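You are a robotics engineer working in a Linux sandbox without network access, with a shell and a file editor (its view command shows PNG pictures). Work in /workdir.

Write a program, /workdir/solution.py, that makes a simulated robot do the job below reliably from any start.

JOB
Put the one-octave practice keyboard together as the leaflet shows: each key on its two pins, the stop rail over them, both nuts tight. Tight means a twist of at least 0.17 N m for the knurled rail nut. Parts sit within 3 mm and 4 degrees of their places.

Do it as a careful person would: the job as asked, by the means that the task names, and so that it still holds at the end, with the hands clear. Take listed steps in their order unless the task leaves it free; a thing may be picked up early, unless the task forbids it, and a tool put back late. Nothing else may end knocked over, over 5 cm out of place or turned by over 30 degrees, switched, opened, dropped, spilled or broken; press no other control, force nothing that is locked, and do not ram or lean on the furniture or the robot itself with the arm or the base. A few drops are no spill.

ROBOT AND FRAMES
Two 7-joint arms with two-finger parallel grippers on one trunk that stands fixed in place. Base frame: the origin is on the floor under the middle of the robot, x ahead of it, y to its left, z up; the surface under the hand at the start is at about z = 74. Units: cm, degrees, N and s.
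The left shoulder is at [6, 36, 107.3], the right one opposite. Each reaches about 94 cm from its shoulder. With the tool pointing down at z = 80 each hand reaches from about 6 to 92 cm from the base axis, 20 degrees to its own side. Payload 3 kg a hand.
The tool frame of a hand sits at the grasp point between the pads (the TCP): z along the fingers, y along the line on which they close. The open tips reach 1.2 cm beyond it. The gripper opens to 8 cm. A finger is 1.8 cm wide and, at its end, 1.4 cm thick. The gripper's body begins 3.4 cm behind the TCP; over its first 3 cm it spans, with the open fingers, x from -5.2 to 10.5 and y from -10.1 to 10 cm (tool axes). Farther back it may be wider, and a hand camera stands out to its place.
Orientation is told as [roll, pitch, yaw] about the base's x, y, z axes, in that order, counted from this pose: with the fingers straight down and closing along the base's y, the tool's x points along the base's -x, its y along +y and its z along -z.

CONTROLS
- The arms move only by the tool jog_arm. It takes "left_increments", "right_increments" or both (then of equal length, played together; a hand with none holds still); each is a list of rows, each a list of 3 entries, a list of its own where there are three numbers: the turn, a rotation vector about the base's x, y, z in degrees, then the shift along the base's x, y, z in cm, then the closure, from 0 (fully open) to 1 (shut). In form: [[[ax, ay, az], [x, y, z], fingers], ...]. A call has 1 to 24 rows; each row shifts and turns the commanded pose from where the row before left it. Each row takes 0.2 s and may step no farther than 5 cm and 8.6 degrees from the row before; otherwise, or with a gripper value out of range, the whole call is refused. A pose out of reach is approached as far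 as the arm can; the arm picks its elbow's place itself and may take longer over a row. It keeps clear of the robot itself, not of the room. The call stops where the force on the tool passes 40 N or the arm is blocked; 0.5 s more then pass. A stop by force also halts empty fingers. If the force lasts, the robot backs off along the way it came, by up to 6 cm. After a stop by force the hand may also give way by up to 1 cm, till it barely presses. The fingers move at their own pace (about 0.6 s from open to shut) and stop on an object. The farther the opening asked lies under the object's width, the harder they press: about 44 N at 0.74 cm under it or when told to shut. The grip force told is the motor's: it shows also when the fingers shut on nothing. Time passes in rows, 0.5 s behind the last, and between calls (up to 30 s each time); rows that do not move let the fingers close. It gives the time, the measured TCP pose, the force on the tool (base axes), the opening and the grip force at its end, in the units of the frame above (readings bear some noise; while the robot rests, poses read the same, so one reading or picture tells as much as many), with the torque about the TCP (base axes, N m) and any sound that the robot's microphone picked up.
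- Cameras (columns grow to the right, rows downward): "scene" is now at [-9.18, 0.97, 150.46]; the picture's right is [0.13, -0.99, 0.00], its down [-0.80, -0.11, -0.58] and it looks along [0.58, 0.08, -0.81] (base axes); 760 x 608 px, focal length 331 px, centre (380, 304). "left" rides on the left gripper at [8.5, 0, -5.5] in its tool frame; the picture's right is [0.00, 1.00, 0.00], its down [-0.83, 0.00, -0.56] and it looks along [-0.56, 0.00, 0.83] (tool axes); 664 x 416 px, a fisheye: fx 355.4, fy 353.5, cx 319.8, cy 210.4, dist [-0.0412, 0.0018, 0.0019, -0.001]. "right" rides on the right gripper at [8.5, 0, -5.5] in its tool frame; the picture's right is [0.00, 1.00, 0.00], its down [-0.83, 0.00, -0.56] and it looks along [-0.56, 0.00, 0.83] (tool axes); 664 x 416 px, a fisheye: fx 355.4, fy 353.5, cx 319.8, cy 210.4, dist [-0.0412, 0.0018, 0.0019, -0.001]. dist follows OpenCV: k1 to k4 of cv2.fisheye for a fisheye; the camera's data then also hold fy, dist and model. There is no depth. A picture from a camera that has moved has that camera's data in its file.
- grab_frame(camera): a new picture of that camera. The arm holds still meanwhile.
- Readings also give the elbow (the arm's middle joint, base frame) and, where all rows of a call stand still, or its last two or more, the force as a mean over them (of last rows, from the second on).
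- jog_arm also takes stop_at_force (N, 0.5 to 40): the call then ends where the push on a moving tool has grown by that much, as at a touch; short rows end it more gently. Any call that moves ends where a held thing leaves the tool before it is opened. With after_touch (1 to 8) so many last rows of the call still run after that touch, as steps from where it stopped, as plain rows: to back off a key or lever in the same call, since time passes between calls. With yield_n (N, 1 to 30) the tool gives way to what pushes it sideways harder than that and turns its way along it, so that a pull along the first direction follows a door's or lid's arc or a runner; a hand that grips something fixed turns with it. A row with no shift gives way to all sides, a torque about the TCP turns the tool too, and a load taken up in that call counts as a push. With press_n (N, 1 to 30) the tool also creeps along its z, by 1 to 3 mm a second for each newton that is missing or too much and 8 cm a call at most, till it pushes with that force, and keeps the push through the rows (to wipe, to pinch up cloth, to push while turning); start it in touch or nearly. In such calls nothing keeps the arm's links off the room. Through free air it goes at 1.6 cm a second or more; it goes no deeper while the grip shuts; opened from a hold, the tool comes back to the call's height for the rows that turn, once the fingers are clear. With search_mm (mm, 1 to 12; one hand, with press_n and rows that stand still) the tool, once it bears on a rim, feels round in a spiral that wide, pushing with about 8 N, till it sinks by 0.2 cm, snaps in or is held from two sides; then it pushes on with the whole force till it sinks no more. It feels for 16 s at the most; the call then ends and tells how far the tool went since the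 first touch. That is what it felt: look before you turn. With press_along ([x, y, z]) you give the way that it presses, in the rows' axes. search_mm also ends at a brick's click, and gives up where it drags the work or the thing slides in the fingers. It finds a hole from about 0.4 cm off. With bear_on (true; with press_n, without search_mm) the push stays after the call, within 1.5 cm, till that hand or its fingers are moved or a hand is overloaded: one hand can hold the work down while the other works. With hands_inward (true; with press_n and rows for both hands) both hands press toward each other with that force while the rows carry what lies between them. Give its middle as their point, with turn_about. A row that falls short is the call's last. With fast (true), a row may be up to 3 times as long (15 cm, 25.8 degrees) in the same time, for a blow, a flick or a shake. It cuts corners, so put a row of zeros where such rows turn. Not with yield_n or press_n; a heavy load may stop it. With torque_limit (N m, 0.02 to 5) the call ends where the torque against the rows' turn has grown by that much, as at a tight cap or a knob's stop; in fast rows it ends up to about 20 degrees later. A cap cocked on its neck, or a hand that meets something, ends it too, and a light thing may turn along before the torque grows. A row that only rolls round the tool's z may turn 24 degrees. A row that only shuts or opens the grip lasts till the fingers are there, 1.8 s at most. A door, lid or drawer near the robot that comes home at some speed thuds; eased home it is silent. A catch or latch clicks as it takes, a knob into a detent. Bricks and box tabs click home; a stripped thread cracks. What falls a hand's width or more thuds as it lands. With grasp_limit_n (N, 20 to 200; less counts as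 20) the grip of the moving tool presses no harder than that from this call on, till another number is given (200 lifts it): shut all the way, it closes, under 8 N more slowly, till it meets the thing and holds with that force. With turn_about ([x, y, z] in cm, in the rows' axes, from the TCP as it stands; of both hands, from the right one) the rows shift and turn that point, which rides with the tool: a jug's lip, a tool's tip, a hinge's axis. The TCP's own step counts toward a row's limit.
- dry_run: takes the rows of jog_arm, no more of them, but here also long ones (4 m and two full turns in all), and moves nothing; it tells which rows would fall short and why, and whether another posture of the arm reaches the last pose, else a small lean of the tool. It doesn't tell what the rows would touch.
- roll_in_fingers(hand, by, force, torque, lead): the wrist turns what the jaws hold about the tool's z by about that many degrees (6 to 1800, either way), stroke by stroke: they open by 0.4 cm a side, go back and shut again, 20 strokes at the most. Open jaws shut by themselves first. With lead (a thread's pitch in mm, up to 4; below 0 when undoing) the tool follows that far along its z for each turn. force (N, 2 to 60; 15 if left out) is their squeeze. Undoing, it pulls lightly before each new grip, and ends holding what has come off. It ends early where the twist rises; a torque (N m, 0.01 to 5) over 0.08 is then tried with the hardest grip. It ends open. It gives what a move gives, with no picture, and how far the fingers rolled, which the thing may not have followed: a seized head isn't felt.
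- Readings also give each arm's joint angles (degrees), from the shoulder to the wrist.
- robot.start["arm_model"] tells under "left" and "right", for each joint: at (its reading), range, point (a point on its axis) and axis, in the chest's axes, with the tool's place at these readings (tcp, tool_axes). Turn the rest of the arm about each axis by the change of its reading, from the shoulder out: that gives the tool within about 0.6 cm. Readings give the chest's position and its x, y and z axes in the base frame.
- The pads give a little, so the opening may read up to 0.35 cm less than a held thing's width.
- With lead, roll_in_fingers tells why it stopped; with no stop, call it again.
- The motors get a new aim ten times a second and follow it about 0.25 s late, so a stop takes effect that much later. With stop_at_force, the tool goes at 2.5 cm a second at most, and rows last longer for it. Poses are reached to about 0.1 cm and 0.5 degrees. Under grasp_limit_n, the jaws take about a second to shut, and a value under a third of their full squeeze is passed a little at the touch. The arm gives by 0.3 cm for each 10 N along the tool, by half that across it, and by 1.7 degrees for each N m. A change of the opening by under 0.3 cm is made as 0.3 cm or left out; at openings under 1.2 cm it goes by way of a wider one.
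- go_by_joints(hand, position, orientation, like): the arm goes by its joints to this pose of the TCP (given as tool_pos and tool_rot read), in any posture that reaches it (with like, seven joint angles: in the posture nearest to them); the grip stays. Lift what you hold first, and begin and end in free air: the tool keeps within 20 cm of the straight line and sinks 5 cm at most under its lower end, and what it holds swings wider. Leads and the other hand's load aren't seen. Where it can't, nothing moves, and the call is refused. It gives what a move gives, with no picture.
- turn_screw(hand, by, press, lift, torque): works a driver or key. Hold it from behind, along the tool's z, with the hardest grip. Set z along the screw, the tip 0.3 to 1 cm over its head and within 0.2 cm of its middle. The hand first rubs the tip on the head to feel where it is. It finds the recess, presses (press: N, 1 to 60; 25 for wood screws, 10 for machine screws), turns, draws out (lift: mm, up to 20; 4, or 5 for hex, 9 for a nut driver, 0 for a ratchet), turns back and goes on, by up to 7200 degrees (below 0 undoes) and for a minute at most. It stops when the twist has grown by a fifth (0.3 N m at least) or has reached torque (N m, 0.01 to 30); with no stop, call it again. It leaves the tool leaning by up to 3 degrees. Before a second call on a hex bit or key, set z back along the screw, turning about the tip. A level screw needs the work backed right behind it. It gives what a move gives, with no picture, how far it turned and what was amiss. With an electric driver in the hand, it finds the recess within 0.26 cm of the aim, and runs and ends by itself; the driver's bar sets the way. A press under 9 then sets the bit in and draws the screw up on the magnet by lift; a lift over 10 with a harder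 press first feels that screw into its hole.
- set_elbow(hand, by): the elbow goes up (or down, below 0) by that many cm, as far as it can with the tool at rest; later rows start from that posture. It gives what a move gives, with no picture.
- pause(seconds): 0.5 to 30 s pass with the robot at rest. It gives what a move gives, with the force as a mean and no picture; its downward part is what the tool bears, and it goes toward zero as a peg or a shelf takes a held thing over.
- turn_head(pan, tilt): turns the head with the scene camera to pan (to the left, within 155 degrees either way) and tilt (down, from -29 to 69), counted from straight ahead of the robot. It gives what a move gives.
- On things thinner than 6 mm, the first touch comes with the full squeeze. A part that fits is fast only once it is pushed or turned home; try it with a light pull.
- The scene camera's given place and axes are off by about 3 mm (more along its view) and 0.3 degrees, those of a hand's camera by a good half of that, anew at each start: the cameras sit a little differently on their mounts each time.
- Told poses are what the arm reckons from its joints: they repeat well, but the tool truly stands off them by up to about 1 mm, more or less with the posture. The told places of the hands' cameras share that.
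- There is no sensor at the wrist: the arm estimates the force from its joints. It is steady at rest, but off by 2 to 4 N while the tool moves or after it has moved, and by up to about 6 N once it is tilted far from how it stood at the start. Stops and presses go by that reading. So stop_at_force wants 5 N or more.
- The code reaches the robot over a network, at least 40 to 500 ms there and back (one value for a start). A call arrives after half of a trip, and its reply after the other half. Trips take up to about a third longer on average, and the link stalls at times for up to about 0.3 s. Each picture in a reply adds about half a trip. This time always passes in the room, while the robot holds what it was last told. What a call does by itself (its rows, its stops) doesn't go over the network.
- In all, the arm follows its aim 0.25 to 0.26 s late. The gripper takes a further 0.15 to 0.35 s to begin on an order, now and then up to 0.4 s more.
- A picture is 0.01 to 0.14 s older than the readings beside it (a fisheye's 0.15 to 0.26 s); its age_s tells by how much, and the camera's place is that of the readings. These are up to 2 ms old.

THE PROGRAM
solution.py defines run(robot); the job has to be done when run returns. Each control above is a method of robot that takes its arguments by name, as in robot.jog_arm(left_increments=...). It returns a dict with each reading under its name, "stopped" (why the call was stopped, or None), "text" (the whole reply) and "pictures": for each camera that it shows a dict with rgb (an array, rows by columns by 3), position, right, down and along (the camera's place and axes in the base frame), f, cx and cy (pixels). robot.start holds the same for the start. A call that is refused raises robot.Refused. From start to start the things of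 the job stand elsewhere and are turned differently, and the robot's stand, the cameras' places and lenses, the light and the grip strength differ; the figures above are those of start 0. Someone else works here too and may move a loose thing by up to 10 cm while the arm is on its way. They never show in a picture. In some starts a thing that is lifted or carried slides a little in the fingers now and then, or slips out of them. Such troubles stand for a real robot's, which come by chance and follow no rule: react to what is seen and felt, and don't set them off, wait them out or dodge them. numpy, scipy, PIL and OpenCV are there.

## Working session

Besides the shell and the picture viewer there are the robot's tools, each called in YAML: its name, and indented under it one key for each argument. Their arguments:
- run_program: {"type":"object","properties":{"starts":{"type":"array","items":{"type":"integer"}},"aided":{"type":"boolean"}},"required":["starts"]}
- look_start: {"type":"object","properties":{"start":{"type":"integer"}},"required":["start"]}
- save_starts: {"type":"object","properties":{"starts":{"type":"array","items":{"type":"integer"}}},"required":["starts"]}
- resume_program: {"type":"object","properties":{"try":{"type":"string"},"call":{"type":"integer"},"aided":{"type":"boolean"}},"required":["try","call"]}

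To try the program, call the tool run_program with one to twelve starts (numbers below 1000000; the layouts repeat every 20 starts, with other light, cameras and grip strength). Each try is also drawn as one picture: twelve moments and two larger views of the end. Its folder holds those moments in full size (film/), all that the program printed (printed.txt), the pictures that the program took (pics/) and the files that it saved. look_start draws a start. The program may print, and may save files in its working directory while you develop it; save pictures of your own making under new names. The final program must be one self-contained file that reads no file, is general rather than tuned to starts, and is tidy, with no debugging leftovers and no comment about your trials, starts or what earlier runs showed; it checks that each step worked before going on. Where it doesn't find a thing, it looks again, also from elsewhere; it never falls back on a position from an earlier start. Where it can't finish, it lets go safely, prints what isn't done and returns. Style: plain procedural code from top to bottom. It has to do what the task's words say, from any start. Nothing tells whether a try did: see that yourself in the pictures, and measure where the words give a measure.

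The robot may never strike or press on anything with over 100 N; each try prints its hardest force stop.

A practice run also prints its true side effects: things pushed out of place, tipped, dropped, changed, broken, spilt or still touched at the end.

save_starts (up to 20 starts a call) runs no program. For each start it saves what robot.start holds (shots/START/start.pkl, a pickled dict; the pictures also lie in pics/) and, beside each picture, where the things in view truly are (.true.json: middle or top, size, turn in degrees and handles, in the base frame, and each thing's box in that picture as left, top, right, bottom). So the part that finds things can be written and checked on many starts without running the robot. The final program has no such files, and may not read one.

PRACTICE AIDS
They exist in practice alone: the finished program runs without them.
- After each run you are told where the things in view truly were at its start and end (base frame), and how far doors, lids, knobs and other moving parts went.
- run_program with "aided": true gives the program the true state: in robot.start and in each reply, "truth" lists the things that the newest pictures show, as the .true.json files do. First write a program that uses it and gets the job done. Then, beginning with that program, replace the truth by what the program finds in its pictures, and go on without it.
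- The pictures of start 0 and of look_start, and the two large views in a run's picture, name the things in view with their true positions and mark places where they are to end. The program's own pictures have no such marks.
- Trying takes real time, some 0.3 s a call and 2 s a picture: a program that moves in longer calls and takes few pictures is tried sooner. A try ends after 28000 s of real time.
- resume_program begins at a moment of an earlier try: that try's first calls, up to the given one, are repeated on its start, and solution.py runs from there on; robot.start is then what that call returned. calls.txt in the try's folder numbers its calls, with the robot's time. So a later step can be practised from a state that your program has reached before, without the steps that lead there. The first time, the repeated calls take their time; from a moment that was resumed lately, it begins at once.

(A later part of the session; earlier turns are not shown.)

```bash
cd /workdir; cat src/b_survey.py src/c_fit.py src/d_locate.py
```

```text
# ---------------------------------------------------------------- finding things on the table

MAP_ORIGIN = np.array([20.0, -78.0])
MAP_SHAPE = (270, 468)
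MAP_SCALE = 3
LEVELS = (0.0, 1.7, 2.9, 5.2)


def ramp(value, zero, one):
    return np.clip((value - zero) / (one - zero), 0, 1)


def table_tint(tint, weight):
    """The green table's own tint around each cell of one picture's map."""
    middle = tint[weight > 0.25 * weight.max()]
    typical = np.median(middle[middle[:, 1] < np.percentile(middle[:, 1], 30)], axis=0)
    bare = (weight > 0) & (np.abs(tint - typical) < (0.45, 0.07, 0.12)).all(-1)
    bare = bare.astype(np.float32)[..., None]
    share = cv2.GaussianBlur(bare, (0, 0), 6 * MAP_SCALE)[..., None]
    return (cv2.GaussianBlur(tint * bare, (0, 0), 6 * MAP_SCALE) + 0.02 * typical) / (share + 0.02)


def map_table(views):
    """Maps of the table from above, one for each level, in tints relative to the bare table."""
    cells = MAP_ORIGIN + np.indices(MAP_SHAPE).reshape(2, -1).T / MAP_SCALE
    sums = {level: np.zeros(MAP_SHAPE + (4,), np.float32) for level in LEVELS}
    for view in views:
        eye, picture = eye_of(view), tints(view['rgb'])
        view['table'] = None
        for level in LEVELS:
            points = apply(inv(eye), np.c_[cells, np.full(len(cells), TABLE + level)])
            weight = in_sight(view, points) * ((eye[2, 3] - TABLE) / norm(points, axis=1)) ** 12
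            weight = weight.reshape(MAP_SHAPE)
            tint = sample(picture, pixels(view, points).reshape(MAP_SHAPE + (2,)))
            if view['table'] is None:
                view['table'] = table_tint(tint, weight)
            sums[level] += weight[..., None] * np.dstack([tint - view['table'], np.ones(MAP_SHAPE)])
    return {level: np.where(s[..., 3:] > 2e-3, s[..., :3] / (s[..., 3:] + 1e-12), np.nan)
            for level, s in sums.items()}


def table_rim(tint):
    """The table's outline in a map, as columns and rows. Things on it may cut its bare top into pieces."""
    bare = (np.abs(np.nan_to_num(tint, nan=9)) < (0.3, 0.06, 0.1)).all(-1).astype(np.uint8)
    rims = cv2.findContours(cv2.morphologyEx(bare, cv2.MORPH_OPEN, np.ones((3, 3))), cv2.RETR_EXTERNAL,
                            cv2.CHAIN_APPROX_SIMPLE)[0]
    largest = max(map(cv2.contourArea, rims))
    return cv2.convexHull(np.vstack([rim for rim in rims if cv2.contourArea(rim) > 0.12 * largest]))[:, 0]


def classify(maps, rim):
    """For each material and level, how much each cell looks like it."""
    classes, top = {}, cv2.fillConvexPoly(np.zeros(MAP_SHAPE, np.uint8), rim, 1)
    for level, tint in maps.items():
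        light, red, blue = tint[..., 0], tint[..., 1], tint[..., 2]
        green = ramp(red, 0.13, 0.06) * ramp(light, 0.4, 0.25)
        white = ramp(light, 0.3, 0.5) * ramp(blue, -0.1, -0.02)
        yellow = ramp(light, -0.05, 0.15) * ramp(red, 0.12, 0.2) * ramp(blue, -0.04, -0.12)
        brown = ramp(red, 0.08, 0.16) * (1 - yellow) * ramp(light, 0.6, 0.4) * top
        dark = ramp(red, 0.04, 0.12) * ramp(light, 0.1, -0.15) * top
        pale = ramp(light, 0.0, 0.2) * ramp(red, 0.02, 0.07) * ramp(red, 0.26, 0.19)
        brass = ramp(red, 0.08, 0.16) * ramp(blue, -0.18, -0.28)
        for name, share in dict(green=green, white=white, yellow=yellow, brown=brown, dark=dark,
                                pale=pale, brass=brass).items():
            classes[name, level] = np.nan_to_num(share).astype(np.float32)
            classes['not ' + name, level] = 1 - classes[name, level]
    return classes


def spots(xs, ys):
    return np.array(list(itertools.product(xs, ys)), float)


def ring(radius, count):
    angles = np.arange(count) * 2 * np.pi / count
    return radius * np.c_[np.cos(angles), np.sin(angles)]


def template(kind):
    """Groups of spots on and around a thing, each with the material and level to be seen there."""
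    span = np.linspace
    lever = [('yellow', 1.7, spots((-0.25, 0.25), span(1, 9.6, 7))),
             ('yellow', 1.7, spots((0,), (-2.2, -1.2))),
             ('not yellow', 1.7, spots((-0.25, 0.25), (10.8, 11.3))),
             ('not yellow', 1.7, spots((-1.2, 1.2), span(-2, 9.6, 5)))]
    if state['fitted']:
        inside = [('white', 5.2, spots((-7.5,), (-8, -5, -2))), ('yellow', 5.2, spots((-7.5,), (2, 5, 8, 11)))]
    else:
        inside = [('green', 1.7, spots(span(-6, 6, 5), (-10.8, -9, -7, -5))),
                  ('brown', 1.7, spots(span(-6, 6, 5), (-3.2, -0.5, 6, 9)))]
    return {
        'white': lever + [('white', 1.7, spots((-0.25, 0.25), span(-3.5, -11.5, 6))),
                          ('not white', 1.7, spots((-1.2, 1.2), span(-3.5, -9.5, 4)))],
        'black': lever + [('dark', 2.9, spots((-0.2, 0.2), span(-4, -9.6, 5))),
                          ('not yellow', 2.9, spots((0,), (-3.8, -4.4)))],
        'rail': [('brown', 1.7, spots((-0.4, 0.4), span(-10.8, 10.8, 9))),
                 ('brown', 1.7, spots((0,), (-10.8, 10.8))),
                 ('green', 0.0, spots((-1.9, 1.9), span(-10, 10, 7))),
                 ('not brown', 1.7, spots((-0.4, 0.4), (-12.3, 12.3)))],
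        'nut': [('brass', 1.7, ring(0.8, 10)), ('not brass', 1.7, ring(1.9, 12)),
                ('not yellow', 1.7, ring(1.9, 12))],
        'frame': [('brown', 5.2, spots((-10.7, -9.1), span(-13.2, 13.2, 8))),
                  ('brown', 5.2, spots((9.1, 10.7), span(-13.2, 13.2, 8))),
                  ('not brown', 5.2, spots((-10, 10), (-15.8, -16.8, 15.8, 16.8))),
                  ('not brown', 5.2, spots((-15, -13.2, 13.2, 15), span(-12, 12, 7)))] + inside,
        'leaflet': [('pale', 0.0, spots(span(-19.5, 19.5, 21), (0.5, 1.0))),
                    ('green', 0.0, spots(span(-19.5, 19.5, 14), (-0.7,))),
                    ('pale', 2.9, spots(span(-19.5, 19.5, 21), (1.7,))),
                    ('pale', 1.7, spots((-20, 20), (1.0,))),
                    ('not pale', 1.7, spots((-22, 22), (0.6,)))]}[kind]


def best_matches(classes, kind, anchors, count, apart):
    """The best places (score, x, y, yaw) for a thing, tried at the anchor cells in all turns."""
    cells, groups = np.argwhere(anchors), template(kind)
    best, best_yaw = np.zeros(len(cells)), np.zeros(len(cells))
    turns = {'nut': [0], 'rail': range(0, 180, 2), 'leaflet': range(-130, -49)}.get(kind, range(0, 360, 2))
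    padded = {(name, level): np.pad(classes[name, level], 80) for name, level, _ in groups}
    width = MAP_SHAPE[1] + 160
    index = (cells + 80) @ (width, 1)
    for yaw in turns:
        turn = pose(turn=(0, 0, yaw))[:2, :2]
        live, score = np.arange(len(cells)), np.ones(len(cells))
        for name, level, where in groups:
            offsets = np.rint(where @ turn.T * MAP_SCALE).astype(int) @ (width, 1)
            score = score * (0.15 + 0.85 * padded[name, level].take(index[live, None] + offsets).mean(1))
            better = score > np.maximum(best[live], 0.15)
            live, score = live[better], score[better]
        best[live], best_yaw[live] = score, yaw
    matches, places = [], MAP_ORIGIN + cells / MAP_SCALE
    while len(matches) < count and best.any():
        i = best.argmax()
        matches.append((best[i], *places[i], best_yaw[i]))
        best[norm(places - places[i], axis=1) < apart] = 0
    return matches


# ---------------------------------------------------------------- fitting outlines

# Across an edge, going outward: which channels change, and whether the sign is known.
BRIGHT = (-1, 0, 0, 1)
DARK = (1, 0, 0, 1)
GREEN_FELT = (0, 1, 0, 1)
RED_FELT = (0, -1, 0, 1)
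BRASS = (0, -1, 1, 1)
BUSHING = (0.7, -0.5, 0, 1)
ANY = (1, 1, 1, 0)


def line(start, end, outward, contrast, rim=False, step=0.3):
    """Rows of point, direction, outward, contrast and whether it only shows as a silhouette."""
    count = max(3, int(norm(np.subtract(end, start)) / step) + 1)
    along = np.subtract(end, start) / norm(np.subtract(end, start))
    return [[*point, *along, *outward, *contrast, rim] for point in np.linspace(start, end, count)]


def circle(centre, radius, contrast, count, rim=False):
    return [[centre[0] + radius * c, centre[1] + radius * s, centre[2], -s, c, 0, c, s, 0, *contrast, rim]
            for c, s in ring(1, count)]


def sides(half, start, end, z, contrast, middle=0.0, rim=False, step=0.3):
    return [row for s in (-1, 1) for row in
            line((middle + s * half, start, z), (middle + s * half, end, z), (s, 0, 0), contrast, rim, step)]


def across(left, right, y, z, facing, contrast, rim=False, step=0.12):
    return line((left, y, z), (right, y, z), (0, facing, 0), contrast, rim, step)


def box_edges(boxes):
    """All twelve edges of each box."""
    rows = []
    for box in boxes:
        for start, end in itertools.combinations(corners_of([box]), 2):
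            if np.count_nonzero(end - start) == 1:
                outward, inset = np.sign((start + end - box[0] - box[1]).round(6)), 0.2 * np.sign(end - start)
                rows += line(start + inset, end - inset, outward, ANY, step=0.8 if inset[1] else 0.3)
    return rows


@functools.cache
def fallen_outline(fallen):
    """The edges of a part that may lie any way up."""
    if fallen.kind == 'nut':
        top = KNURL - 1.5 if fallen.quarters else 0
        far, near = (np.array(circle((0, 0, z), 1.25, BRASS, 30, rim=True)) for z in (top, top - KNURL))
        near[:, 6:12] *= -1
        return np.vstack([far, near, circle((0, 0, 0), 0.3, DARK, 14)])
    rows = np.array(box_edges(body(fallen.kind)))
    if fallen.kind == 'rail':
        rows = np.vstack([rows] + [circle((0, y, z), 0.37, ANY, 10) for y in (-STUD_X, STUD_X) for z in (0, -1.4)])
    T = rolled(fallen)
    return np.c_[apply(T, rows[:, :3]), rows[:, 3:6] @ T[:3, :3].T, rows[:, 6:9] @ T[:3, :3].T, rows[:, 9:]]


def outline(kind):
    """The edges of a thing that show in a picture."""
    if isinstance(kind, Fallen):
        return fallen_outline(kind)
    if kind == 'nut':
        return np.array(circle((0, 0, 0), 1.25, BRASS, 36) + circle((0, 0, 0), 0.3, DARK, 12))
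    if kind == 'rail':
        rows = sides(0.885, -11, 11, 0, ANY, rim=True)
        for s in (-1, 1):
            rows += across(-0.6, 0.6, 11.4 * s, 0, s, ANY) + circle((0, STUD_X * s, 0), 0.37, ANY, 14)
        return np.array(rows)
    if kind == 'frame':
        rows = sides(11.347, -13.6, 13.6, 5.11, ANY, rim=True, step=0.45)
        for s, key in ((-1, 'C'), (1, 'B')):
            if key in dict(state['fitted']):
                rows += line((8.45 * s, -12.4, 5.11), (8.45 * s, 13, 5.11), (-s, 0, 0), BRIGHT, True, 0.45)
        rows += sides(8.34, -11, -4.7, 2.09, GREEN_FELT, step=0.45)
        rows += sides(8.34, 11.2, 12.4, 3.18, GREEN_FELT, step=0.45)
        for left, right in ((-11, -8.9), (8.9, 11)):
            rows += across(left, right, 14.04, 5.11, 1, ANY, True, 0.2)
            rows += across(left, right, -14.0, 5.11, -1, ANY, True, 0.2)
        for felt in ((-11.465, 2.09, -1, GREEN_FELT), (-4.18, 2.09, 1, GREEN_FELT), (2.71, 3.18, -1, RED_FELT),
                     (3.51, 3.18, 1, RED_FELT), (10.79, 3.18, -1, GREEN_FELT)):
            rows += across(-7.8, 7.8, *felt, True, 0.45)
        return np.array(rows)
    rows = across(-0.4, 0.4, 10.2, 0, 1, BRIGHT)
    rows += across(-0.12, 0.12, -0.32, 0, -1, DARK, step=0.04) + across(-0.12, 0.12, 0.32, 0, 1, DARK, step=0.04)
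    rows += sides(0.38, -0.22, 0.22, 0, BUSHING, step=0.08)
    if kind == 'black':
        rows += sides(0.46, -10.1, -3.5, 1.1, DARK, rim=True, step=0.2)
        rows += across(-0.3, 0.3, -3.3, 1.1, 1, DARK, True, 0.08)
        return np.array(rows + sides(0.61, -2.8, 9.9, 0, BRIGHT, step=0.45))
    rows += sides(0.61, -10.4, 9.9, 0, BRIGHT) + across(-0.4, 0.4, -2.8, 0, 1, BRIGHT)
    if kind in WHITE_SLOTS:
        middle = head_offset(kind)
        rows += sides(1.1, -15.5, -11.1, 0, BRIGHT, middle)
        rows += across(middle - 0.85, middle + 0.85, -15.8, 0, -1, BRIGHT, step=0.2)
    return np.array(rows)


def stud_edges(eye):
    """The sides of the two studs as they stand out from where the eye is."""
    rows = []
    for x, side in itertools.product((-STUD_X, STUD_X), (-1, 1)):
        outward = np.cross((0, 0, side), eye - (x, STUD_Y, 0))
        outward /= norm(outward)
        foot = (x, STUD_Y, 0) + 0.3 * outward
        rows += line(foot + (0, 0, 5.5), foot + (0, 0, 7.7), outward, ANY, step=0.2)
    return rows


def body(kind):
    """The boxes that a thing is made of."""
    if isinstance(kind, Fallen):
        return [np.sort(apply(rolled(kind), box), axis=0) for box in body(kind.kind)]
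    if kind == 'nut':
        return [((-1.25, -1.25, -1.5), (1.25, 1.25, 0))]
    if kind == 'rail':
        return [((-0.9, -11.4, -1.4), (0.9, 11.4, 0))]
    if kind == 'frame':
        boxes = [((8.4, -14.05, 0), (11.35, 14.05, 5.1)), ((-11.35, -14.05, 0), (-8.4, 14.05, 5.1)),
                 ((-8.4, -14, 0), (8.4, -13, 3.1))]
        return boxes + [((x - 0.3, STUD_Y - 0.3, 5), (x + 0.3, STUD_Y + 0.3, STUD_TOP)) for x in (-STUD_X, STUD_X)]
    if kind == 'black':
        return [((-0.61, -10.6, -1.8), (0.61, 10.2, 0)), ((-0.5, -10.3, 0), (0.5, -3.27, 1.1))]
    middle = head_offset(kind) if kind in WHITE_SLOTS else 0.0
    return [((-0.61, -10.8, -1.8), (0.61, 10.2, 0)), ((middle - 1.1, -15.8, -1.8), (middle + 1.1, -10.8, 0))]


def length_of(kind):
    return np.ptp(corners_of(body(kind))[:, 1])


def midway(kind):
    """From a part's origin to its middle."""
    return pose((0, corners_of(body(kind))[:, 1].min() + length_of(kind) / 2, -HEIGHT[kind] / 2))


def grown(boxes, by):
    return [(np.subtract(low, by), np.add(high, by)) for low, high in boxes]


def seen_edges(view, edges, T, kind, covers):
    """The edge rows that the view can show, with the thing at T in the camera's axes."""
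    eye = inv(T)[:3, 3]
    if kind == 'frame':
        edges = np.vstack([edges, stud_edges(eye)])
    points, outward = edges[:, :3], edges[:, 6:9]
    seen = in_sight(view, apply(T, points))
    seen &= (edges[:, 13] == 0) | (((eye - points) * outward).sum(1) < 0.05 * (eye[2] - points[:, 2]))
    if isinstance(kind, Fallen):
        seen &= (kind.kind == 'nut') | ~crosses(eye, points, grown(body(kind), -0.02))
    else:
        seen &= ~crosses(eye, points + (0, 0, 0.1) + 0.15 * (eye - points) / norm(eye - points, axis=1)[:, None],
                         body(kind)[:3])
    for cover, place in list(covers) + view['load']:
        local = inv(place) @ eye_of(view) @ T
        seen &= ~crosses(apply(local, eye), apply(local, points), grown(body(cover), (0.12, 0.12, 0)))
    return edges[seen]


def find_edges(view, edges, T, reach):
    """Searches across each edge for the sharpest step: its pixel, normal and strength."""
    uv = pixels(view, apply(T, edges[:, :3]))
    along = pixels(view, apply(T, edges[:, :3] + 0.02 * edges[:, 3:6])) - uv
    along /= norm(along, axis=1)[:, None] + 1e-12
    normal = np.c_[-along[:, 1], along[:, 0]]
    outward = pixels(view, apply(T, edges[:, :3] + 0.02 * edges[:, 6:9])) - uv
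    normal *= np.sign((normal * outward).sum(1))[:, None]
    steps = np.arange(-reach - 2, reach + 2.01, 0.5)
    grid = (uv[:, None, None] + steps[:, None, None] * normal[:, None, None]
            + np.array([-1.5, 0, 1.5])[:, None] * along[:, None, None])
    profile = sample(view['channels'], grid.reshape(len(uv), -1, 2)).reshape(len(uv), len(steps), 3, 3).mean(2)
    slope = 2 * gaussian_filter1d(profile, 1.6, axis=1, order=1) * edges[:, None, 9:12]
    strength = np.where(edges[:, 12:13] > 0, np.maximum(slope.sum(2), 0), norm(slope, axis=2))
    score = strength / (gaussian_filter1d(profile[..., 0], 3, axis=1) + 20) * np.exp(-0.5 * (steps / reach) ** 2)
    score[:, 1:-1] *= strength[:, 1:-1] >= np.maximum(strength[:, :-2], strength[:, 2:])
    best, rows = score[:, 4:-4].argmax(1) + 4, np.arange(len(uv))
    before, peak, after = (strength[rows, best + k] for k in (-1, 0, 1))
    offset = steps[best] + 0.5 * np.clip((after - before) / (2 * np.maximum(2 * peak - before - after, 1e-6)), -1, 1)
    return uv + offset[:, None] * normal, normal, peak * (score[rows, best] > 0)


def adjust(kind, views, place, spread, reaches, covers=()):
    """Fits the numbers x, of prior spread about zero, so that place(x, i) puts the outline on view i.

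    Returns x and the share of the edges that were met. Long sides often lie against their like, so fewer do.
    """
    edges, spread = outline(kind), np.asarray(spread, float)
    x, met = np.zeros(len(spread)), []
    for reach in reaches:
        normal_matrix, gradient, met = np.diag(spread ** -2), x / spread ** 2, []
        for i, view in enumerate(views):
            T = place(x, i)
            seen = seen_edges(view, edges, T, kind, covers)
            if len(seen) < 6:
                continue
            found, normal, strength = find_edges(view, seen, T, reach)
            misses = np.array([((pixels(view, apply(place(x + step, i), seen[:, :3])) - found) * normal).sum(1)
                               for step in np.vstack([0 * x, 1e-3 * np.eye(len(x))])])
            miss, slopes = misses[0], (misses[1:] - misses[0]) / 1e-3
            weight = ramp(strength, 1.5, 5.5) / (1 + (miss / (reach / 3)) ** 2) / 1.5 ** 2
            normal_matrix += (slopes * weight) @ slopes.T
            gradient = gradient + slopes @ (weight * miss)
            met.append(np.c_[np.abs(seen[:, 4]) > 0.7, (strength > 2) & (np.abs(miss) < 1.3)])
        x = x - np.linalg.solve(normal_matrix, gradient)
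    lengthwise, met = np.vstack(met + [np.zeros((0, 2), bool)]).T
    return x, min(met[~lengthwise].sum() / max(6, (~lengthwise).sum()),
                  1.5 * met[lengthwise].sum() / max(6, lengthwise.sum()))


def fit(kind, views, base, spread, reach, inner=np.eye(4), covers=()):
    """The pose base @ small move @ inner that fits the views, and how well it does."""
    cameras = [inv(eye_of(view)) @ base for view in views]
    reaches = [r for r in (20, 14, 10, 7, 5) if r <= reach] + [4, 3, 2, 2]
    x, quality = adjust(kind, views, lambda x, i: cameras[i] @ nudge(x) @ inner, spread, reaches, covers)
    return base @ nudge(x) @ inner, quality


def share_met(kind, view, T):
    """The share of a thing's edges that the view shows just where they should be."""
    T = inv(eye_of(view)) @ T
    edges = seen_edges(view, outline(kind), T, kind, ())
    found, normal, strength = find_edges(view, edges, T, 2)
    miss = ((pixels(view, apply(T, edges[:, :3])) - found) * normal).sum(1)
    return np.mean((strength > 2) & (np.abs(miss) < 1.3))


def by_score(entry):
    return entry[0]


# ---------------------------------------------------------------- reading the table

def fit_lying(kind, view, T, reach, covers=()):
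    """Fits a part that lies on the table. It starts from a few turns, as a shadow can pass for an edge."""
    fits = []
    for turn in (0, 3, -3):
        start = T @ pose((np.radians(turn) * 5, 0, 0), (0, 0, turn))
        fits.append(fit(kind, [view], start, (0.7, 0.7, 0.05, 0.3, 0.05, 2.5), reach, covers=covers))
        if fits[-1][1] > 0.92 or kind == 'nut':
            break
    return max(fits, key=lambda entry: entry[1])


def best_view(views, T, points):
    """The view that shows most of these points of a thing, from nearest by."""
    def merit(view):
        seen = apply(inv(eye_of(view)) @ T, points)
        return in_sight(view, seen).mean() - 0.01 * norm(seen, axis=1).mean()
    return max(views, key=merit)


def blot(mask, T, boxes, margin):
    """Marks a thing's footprint in a map."""
    for low, high in boxes:
        corners = spots((low[0] - margin, high[0] + margin), (low[1] - margin, high[1] + margin))
        cells = (apply(T, np.c_[corners, np.zeros(4)])[:, :2] - MAP_ORIGIN) * MAP_SCALE
        cv2.fillConvexPoly(mask, np.rint(cells[[0, 1, 3, 2], ::-1]).astype(np.int32), 1)


def close_to(share, cells):
    return cv2.dilate(share, np.ones((2 * cells + 1, 2 * cells + 1))) > 0.5


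def name_white_keys(keys, views, names):
    """Gives each white key the name whose dot is most like its own."""
    costs = np.zeros((len(keys), len(names)))
    for i, key in enumerate(keys):
        view = best_view(views, key['pose'], [(0, y, 0) for y in (-15, -14, -13, -8, -3, 0)])
        T = fit_lying('white', view, key['pose'], 5)[0]
        cell = np.clip(np.rint((T[:2, 3] - MAP_ORIGIN) * MAP_SCALE).astype(int), 0, np.subtract(MAP_SHAPE, 1))
        for j, name in enumerate(names):
            dot = np.c_[ring(0.65, 16) + (head_offset(name), -13.8), np.zeros(16)]
            tint = tints(sample(view['rgb'], pixels(view, apply(inv(eye_of(view)) @ T, dot))))
            costs[i, j] = norm(np.median(tint - view['table'][tuple(cell)], axis=0)[1:] - DOT_TINTS[name])
    for i, j in zip(*linear_sum_assignment(costs)):
        keys[i]['kind'] = names[j]


def read_table(views, wanted):
    """Finds the frame, the leaflet and the wanted kinds of loose part in the views."""
    maps = map_table(views)
    rim = table_rim(maps[0.0])
    classes, taken = classify(maps, rim), np.zeros(MAP_SHAPE, np.uint8)
    found = {'parts': [], 'table': MAP_ORIGIN + rim[:, ::-1] / MAP_SCALE}
    coarse = (np.indices(MAP_SHAPE) % 2 == 0).all(0)
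    paper_edge = close_to(classes['pale', 0.0], 1) & close_to(classes['green', 0.0], 1)
    for kind, anchors, least in (('frame', close_to(classes['brown', 1.7], 24) & coarse, 0.35),
                                 ('leaflet', paper_edge, 0.45)):
        for score, *place in best_matches(classes, kind, anchors, 1, 8):
            if score > least:
                found[kind] = lying(kind, *place)
    if 'frame' in state and 'frame' not in found:
        found['frame'] = state['frame']
    if 'frame' in found:
        blot(taken, found['frame'], [((-11.4, -14.1), (11.4, 14.1))], 0)
    if 'leaflet' in found:
        blot(taken, found['leaflet'], [((-21, 0), (21, 40))], 0)
    names = [name for name in WHITE_SLOTS if name in wanted]
    for kind, count, anchors in (('white', len(names), close_to(classes['yellow', 1.7], 2)),
                                 ('black', wanted.count('black'), close_to(classes['yellow', 1.7], 2)),
                                 ('rail', wanted.count('rail'), close_to(classes['brown', 1.7], 0)),
                                 ('nut', wanted.count('nut'), close_to(classes['brass', 1.7], 2))):
        for score, *place in best_matches(classes, kind, anchors & (taken == 0), count + 4, 1.5) if count else []:
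            T = lying(kind, *place)
            cell = np.rint((np.array(place[:2]) - MAP_ORIGIN) * MAP_SCALE).astype(int)
            if count == 0 or score < 0.45 or taken[tuple(cell)]:
                continue
            T, quality = fit_lying(kind, best_view(views, T, outline(kind)[::5, :3]), T, 7)
            note('   found', kind, '%.2f %.2f' % (score, quality), T[:2, 3], round(yaw_of(T)))
            if quality > 0.4:
                found['parts'].append({'kind': kind, 'pose': T})
                blot(taken, T, body(kind), 0.3)
                count -= 1
    name_white_keys([part for part in found['parts'] if part['kind'] == 'white'], views, names)
    return found
```

```bash
cd /workdir; grep -v "pic \|lean\|ELBOW" runs/037_start102/log.txt | cut -c1-200 | sed -n '1,20p'; cat runs/037_start102/printed.txt; head -30 runs/037_start102/calls.txt
```

```text
  frame q0.74 [ 0.05  0.05  0.03 -0.   -0.02 -0.16]
  seat q0.63 [-0.09  0.    0.9  -0.35 -0.02  1.7 ]
  frame q0.70 [ 0.08 -0.02 -0.03 -0.01  0.02 -0.01]
  seat q0.39 [-0.02 -0.16  0.08  0.22 -0.16  0.2 ]
  frame q0.74 [ 0.11 -0.06 -0.01  0.01  0.02 -0.15]
  seat q0.19 [-0.21 -0.12  0.1  -0.05 -0.12 -0.31]
   found rail 0.54 0.50 [38.61 -8.41] 1
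survey ['rail'] True True
  frame q0.71 [-0.08  0.03 -0.03 -0.    0.04 -0.03]
  frame wide q0.72 [-0.08  0.03 -0.03 -0.    0.04 -0.04]
  frame wide q0.72 [-0.08  0.04 -0.03 -0.    0.04 -0.04]
mount right [-0.11  0.1   0.09 -0.01  0.01  0.32 -0.04  0.16  0.03] 0.6606606606606606
  bar 0.44 [ 53.83 -12.43  79.3 ] [-0.12  0.99  0.  ]
  bar 0.30 [38.76 -7.11 77.5 ] [ 0.02 -1.    0.  ]
  bar 0.15 [54.69  1.86 79.37] [ 0.02  0.95 -0.3 ]
   along [(Fallen(kind='rail', quarters=2), 0.41), (Fallen(kind='rail', quarters=0), 0.41)]
   along [(Fallen(kind='rail', quarters=1), 0.15), (Fallen(kind='rail', quarters=1), 0.15)]
   along [(Fallen(kind='rail', quarters=0), 0.21), (Fallen(kind='rail', quarters=0), 0.22)]
   along [(Fallen(kind='rail', quarters=0), 0.48), (Fallen(kind='rail', quarters=0), 0.48)]
   along [(Fallen(kind='rail', quarters=-1), 0.0), (Fallen(kind='rail', quarters=2), 0.0)]
1 2.2 s jog_arm
2 4.1 s jog_arm
3 4.2 s grab_frame
4 6.6 s jog_arm
5 6.7 s grab_frame
6 8.4 s jog_arm
7 8.6 s grab_frame
8 10.9 s jog_arm
9 11.0 s grab_frame
10 14.5 s jog_arm
11 17.3 s jog_arm
12 17.5 s grab_frame
13 19.8 s jog_arm
14 19.9 s grab_frame
15 21.6 s jog_arm
16 21.8 s grab_frame
17 24.2 s jog_arm
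18 24.4 s grab_frame
19 32.6 s jog_arm
20 37.0 s jog_arm
21 37.2 s grab_frame
22 38.9 s jog_arm
23 39.0 s grab_frame
24 41.6 s jog_arm
25 41.7 s grab_frame
26 44.4 s jog_arm
27 44.6 s grab_frame
28 47.3 s jog_arm
29 47.5 s grab_frame
30 49.4 s set_elbow
```

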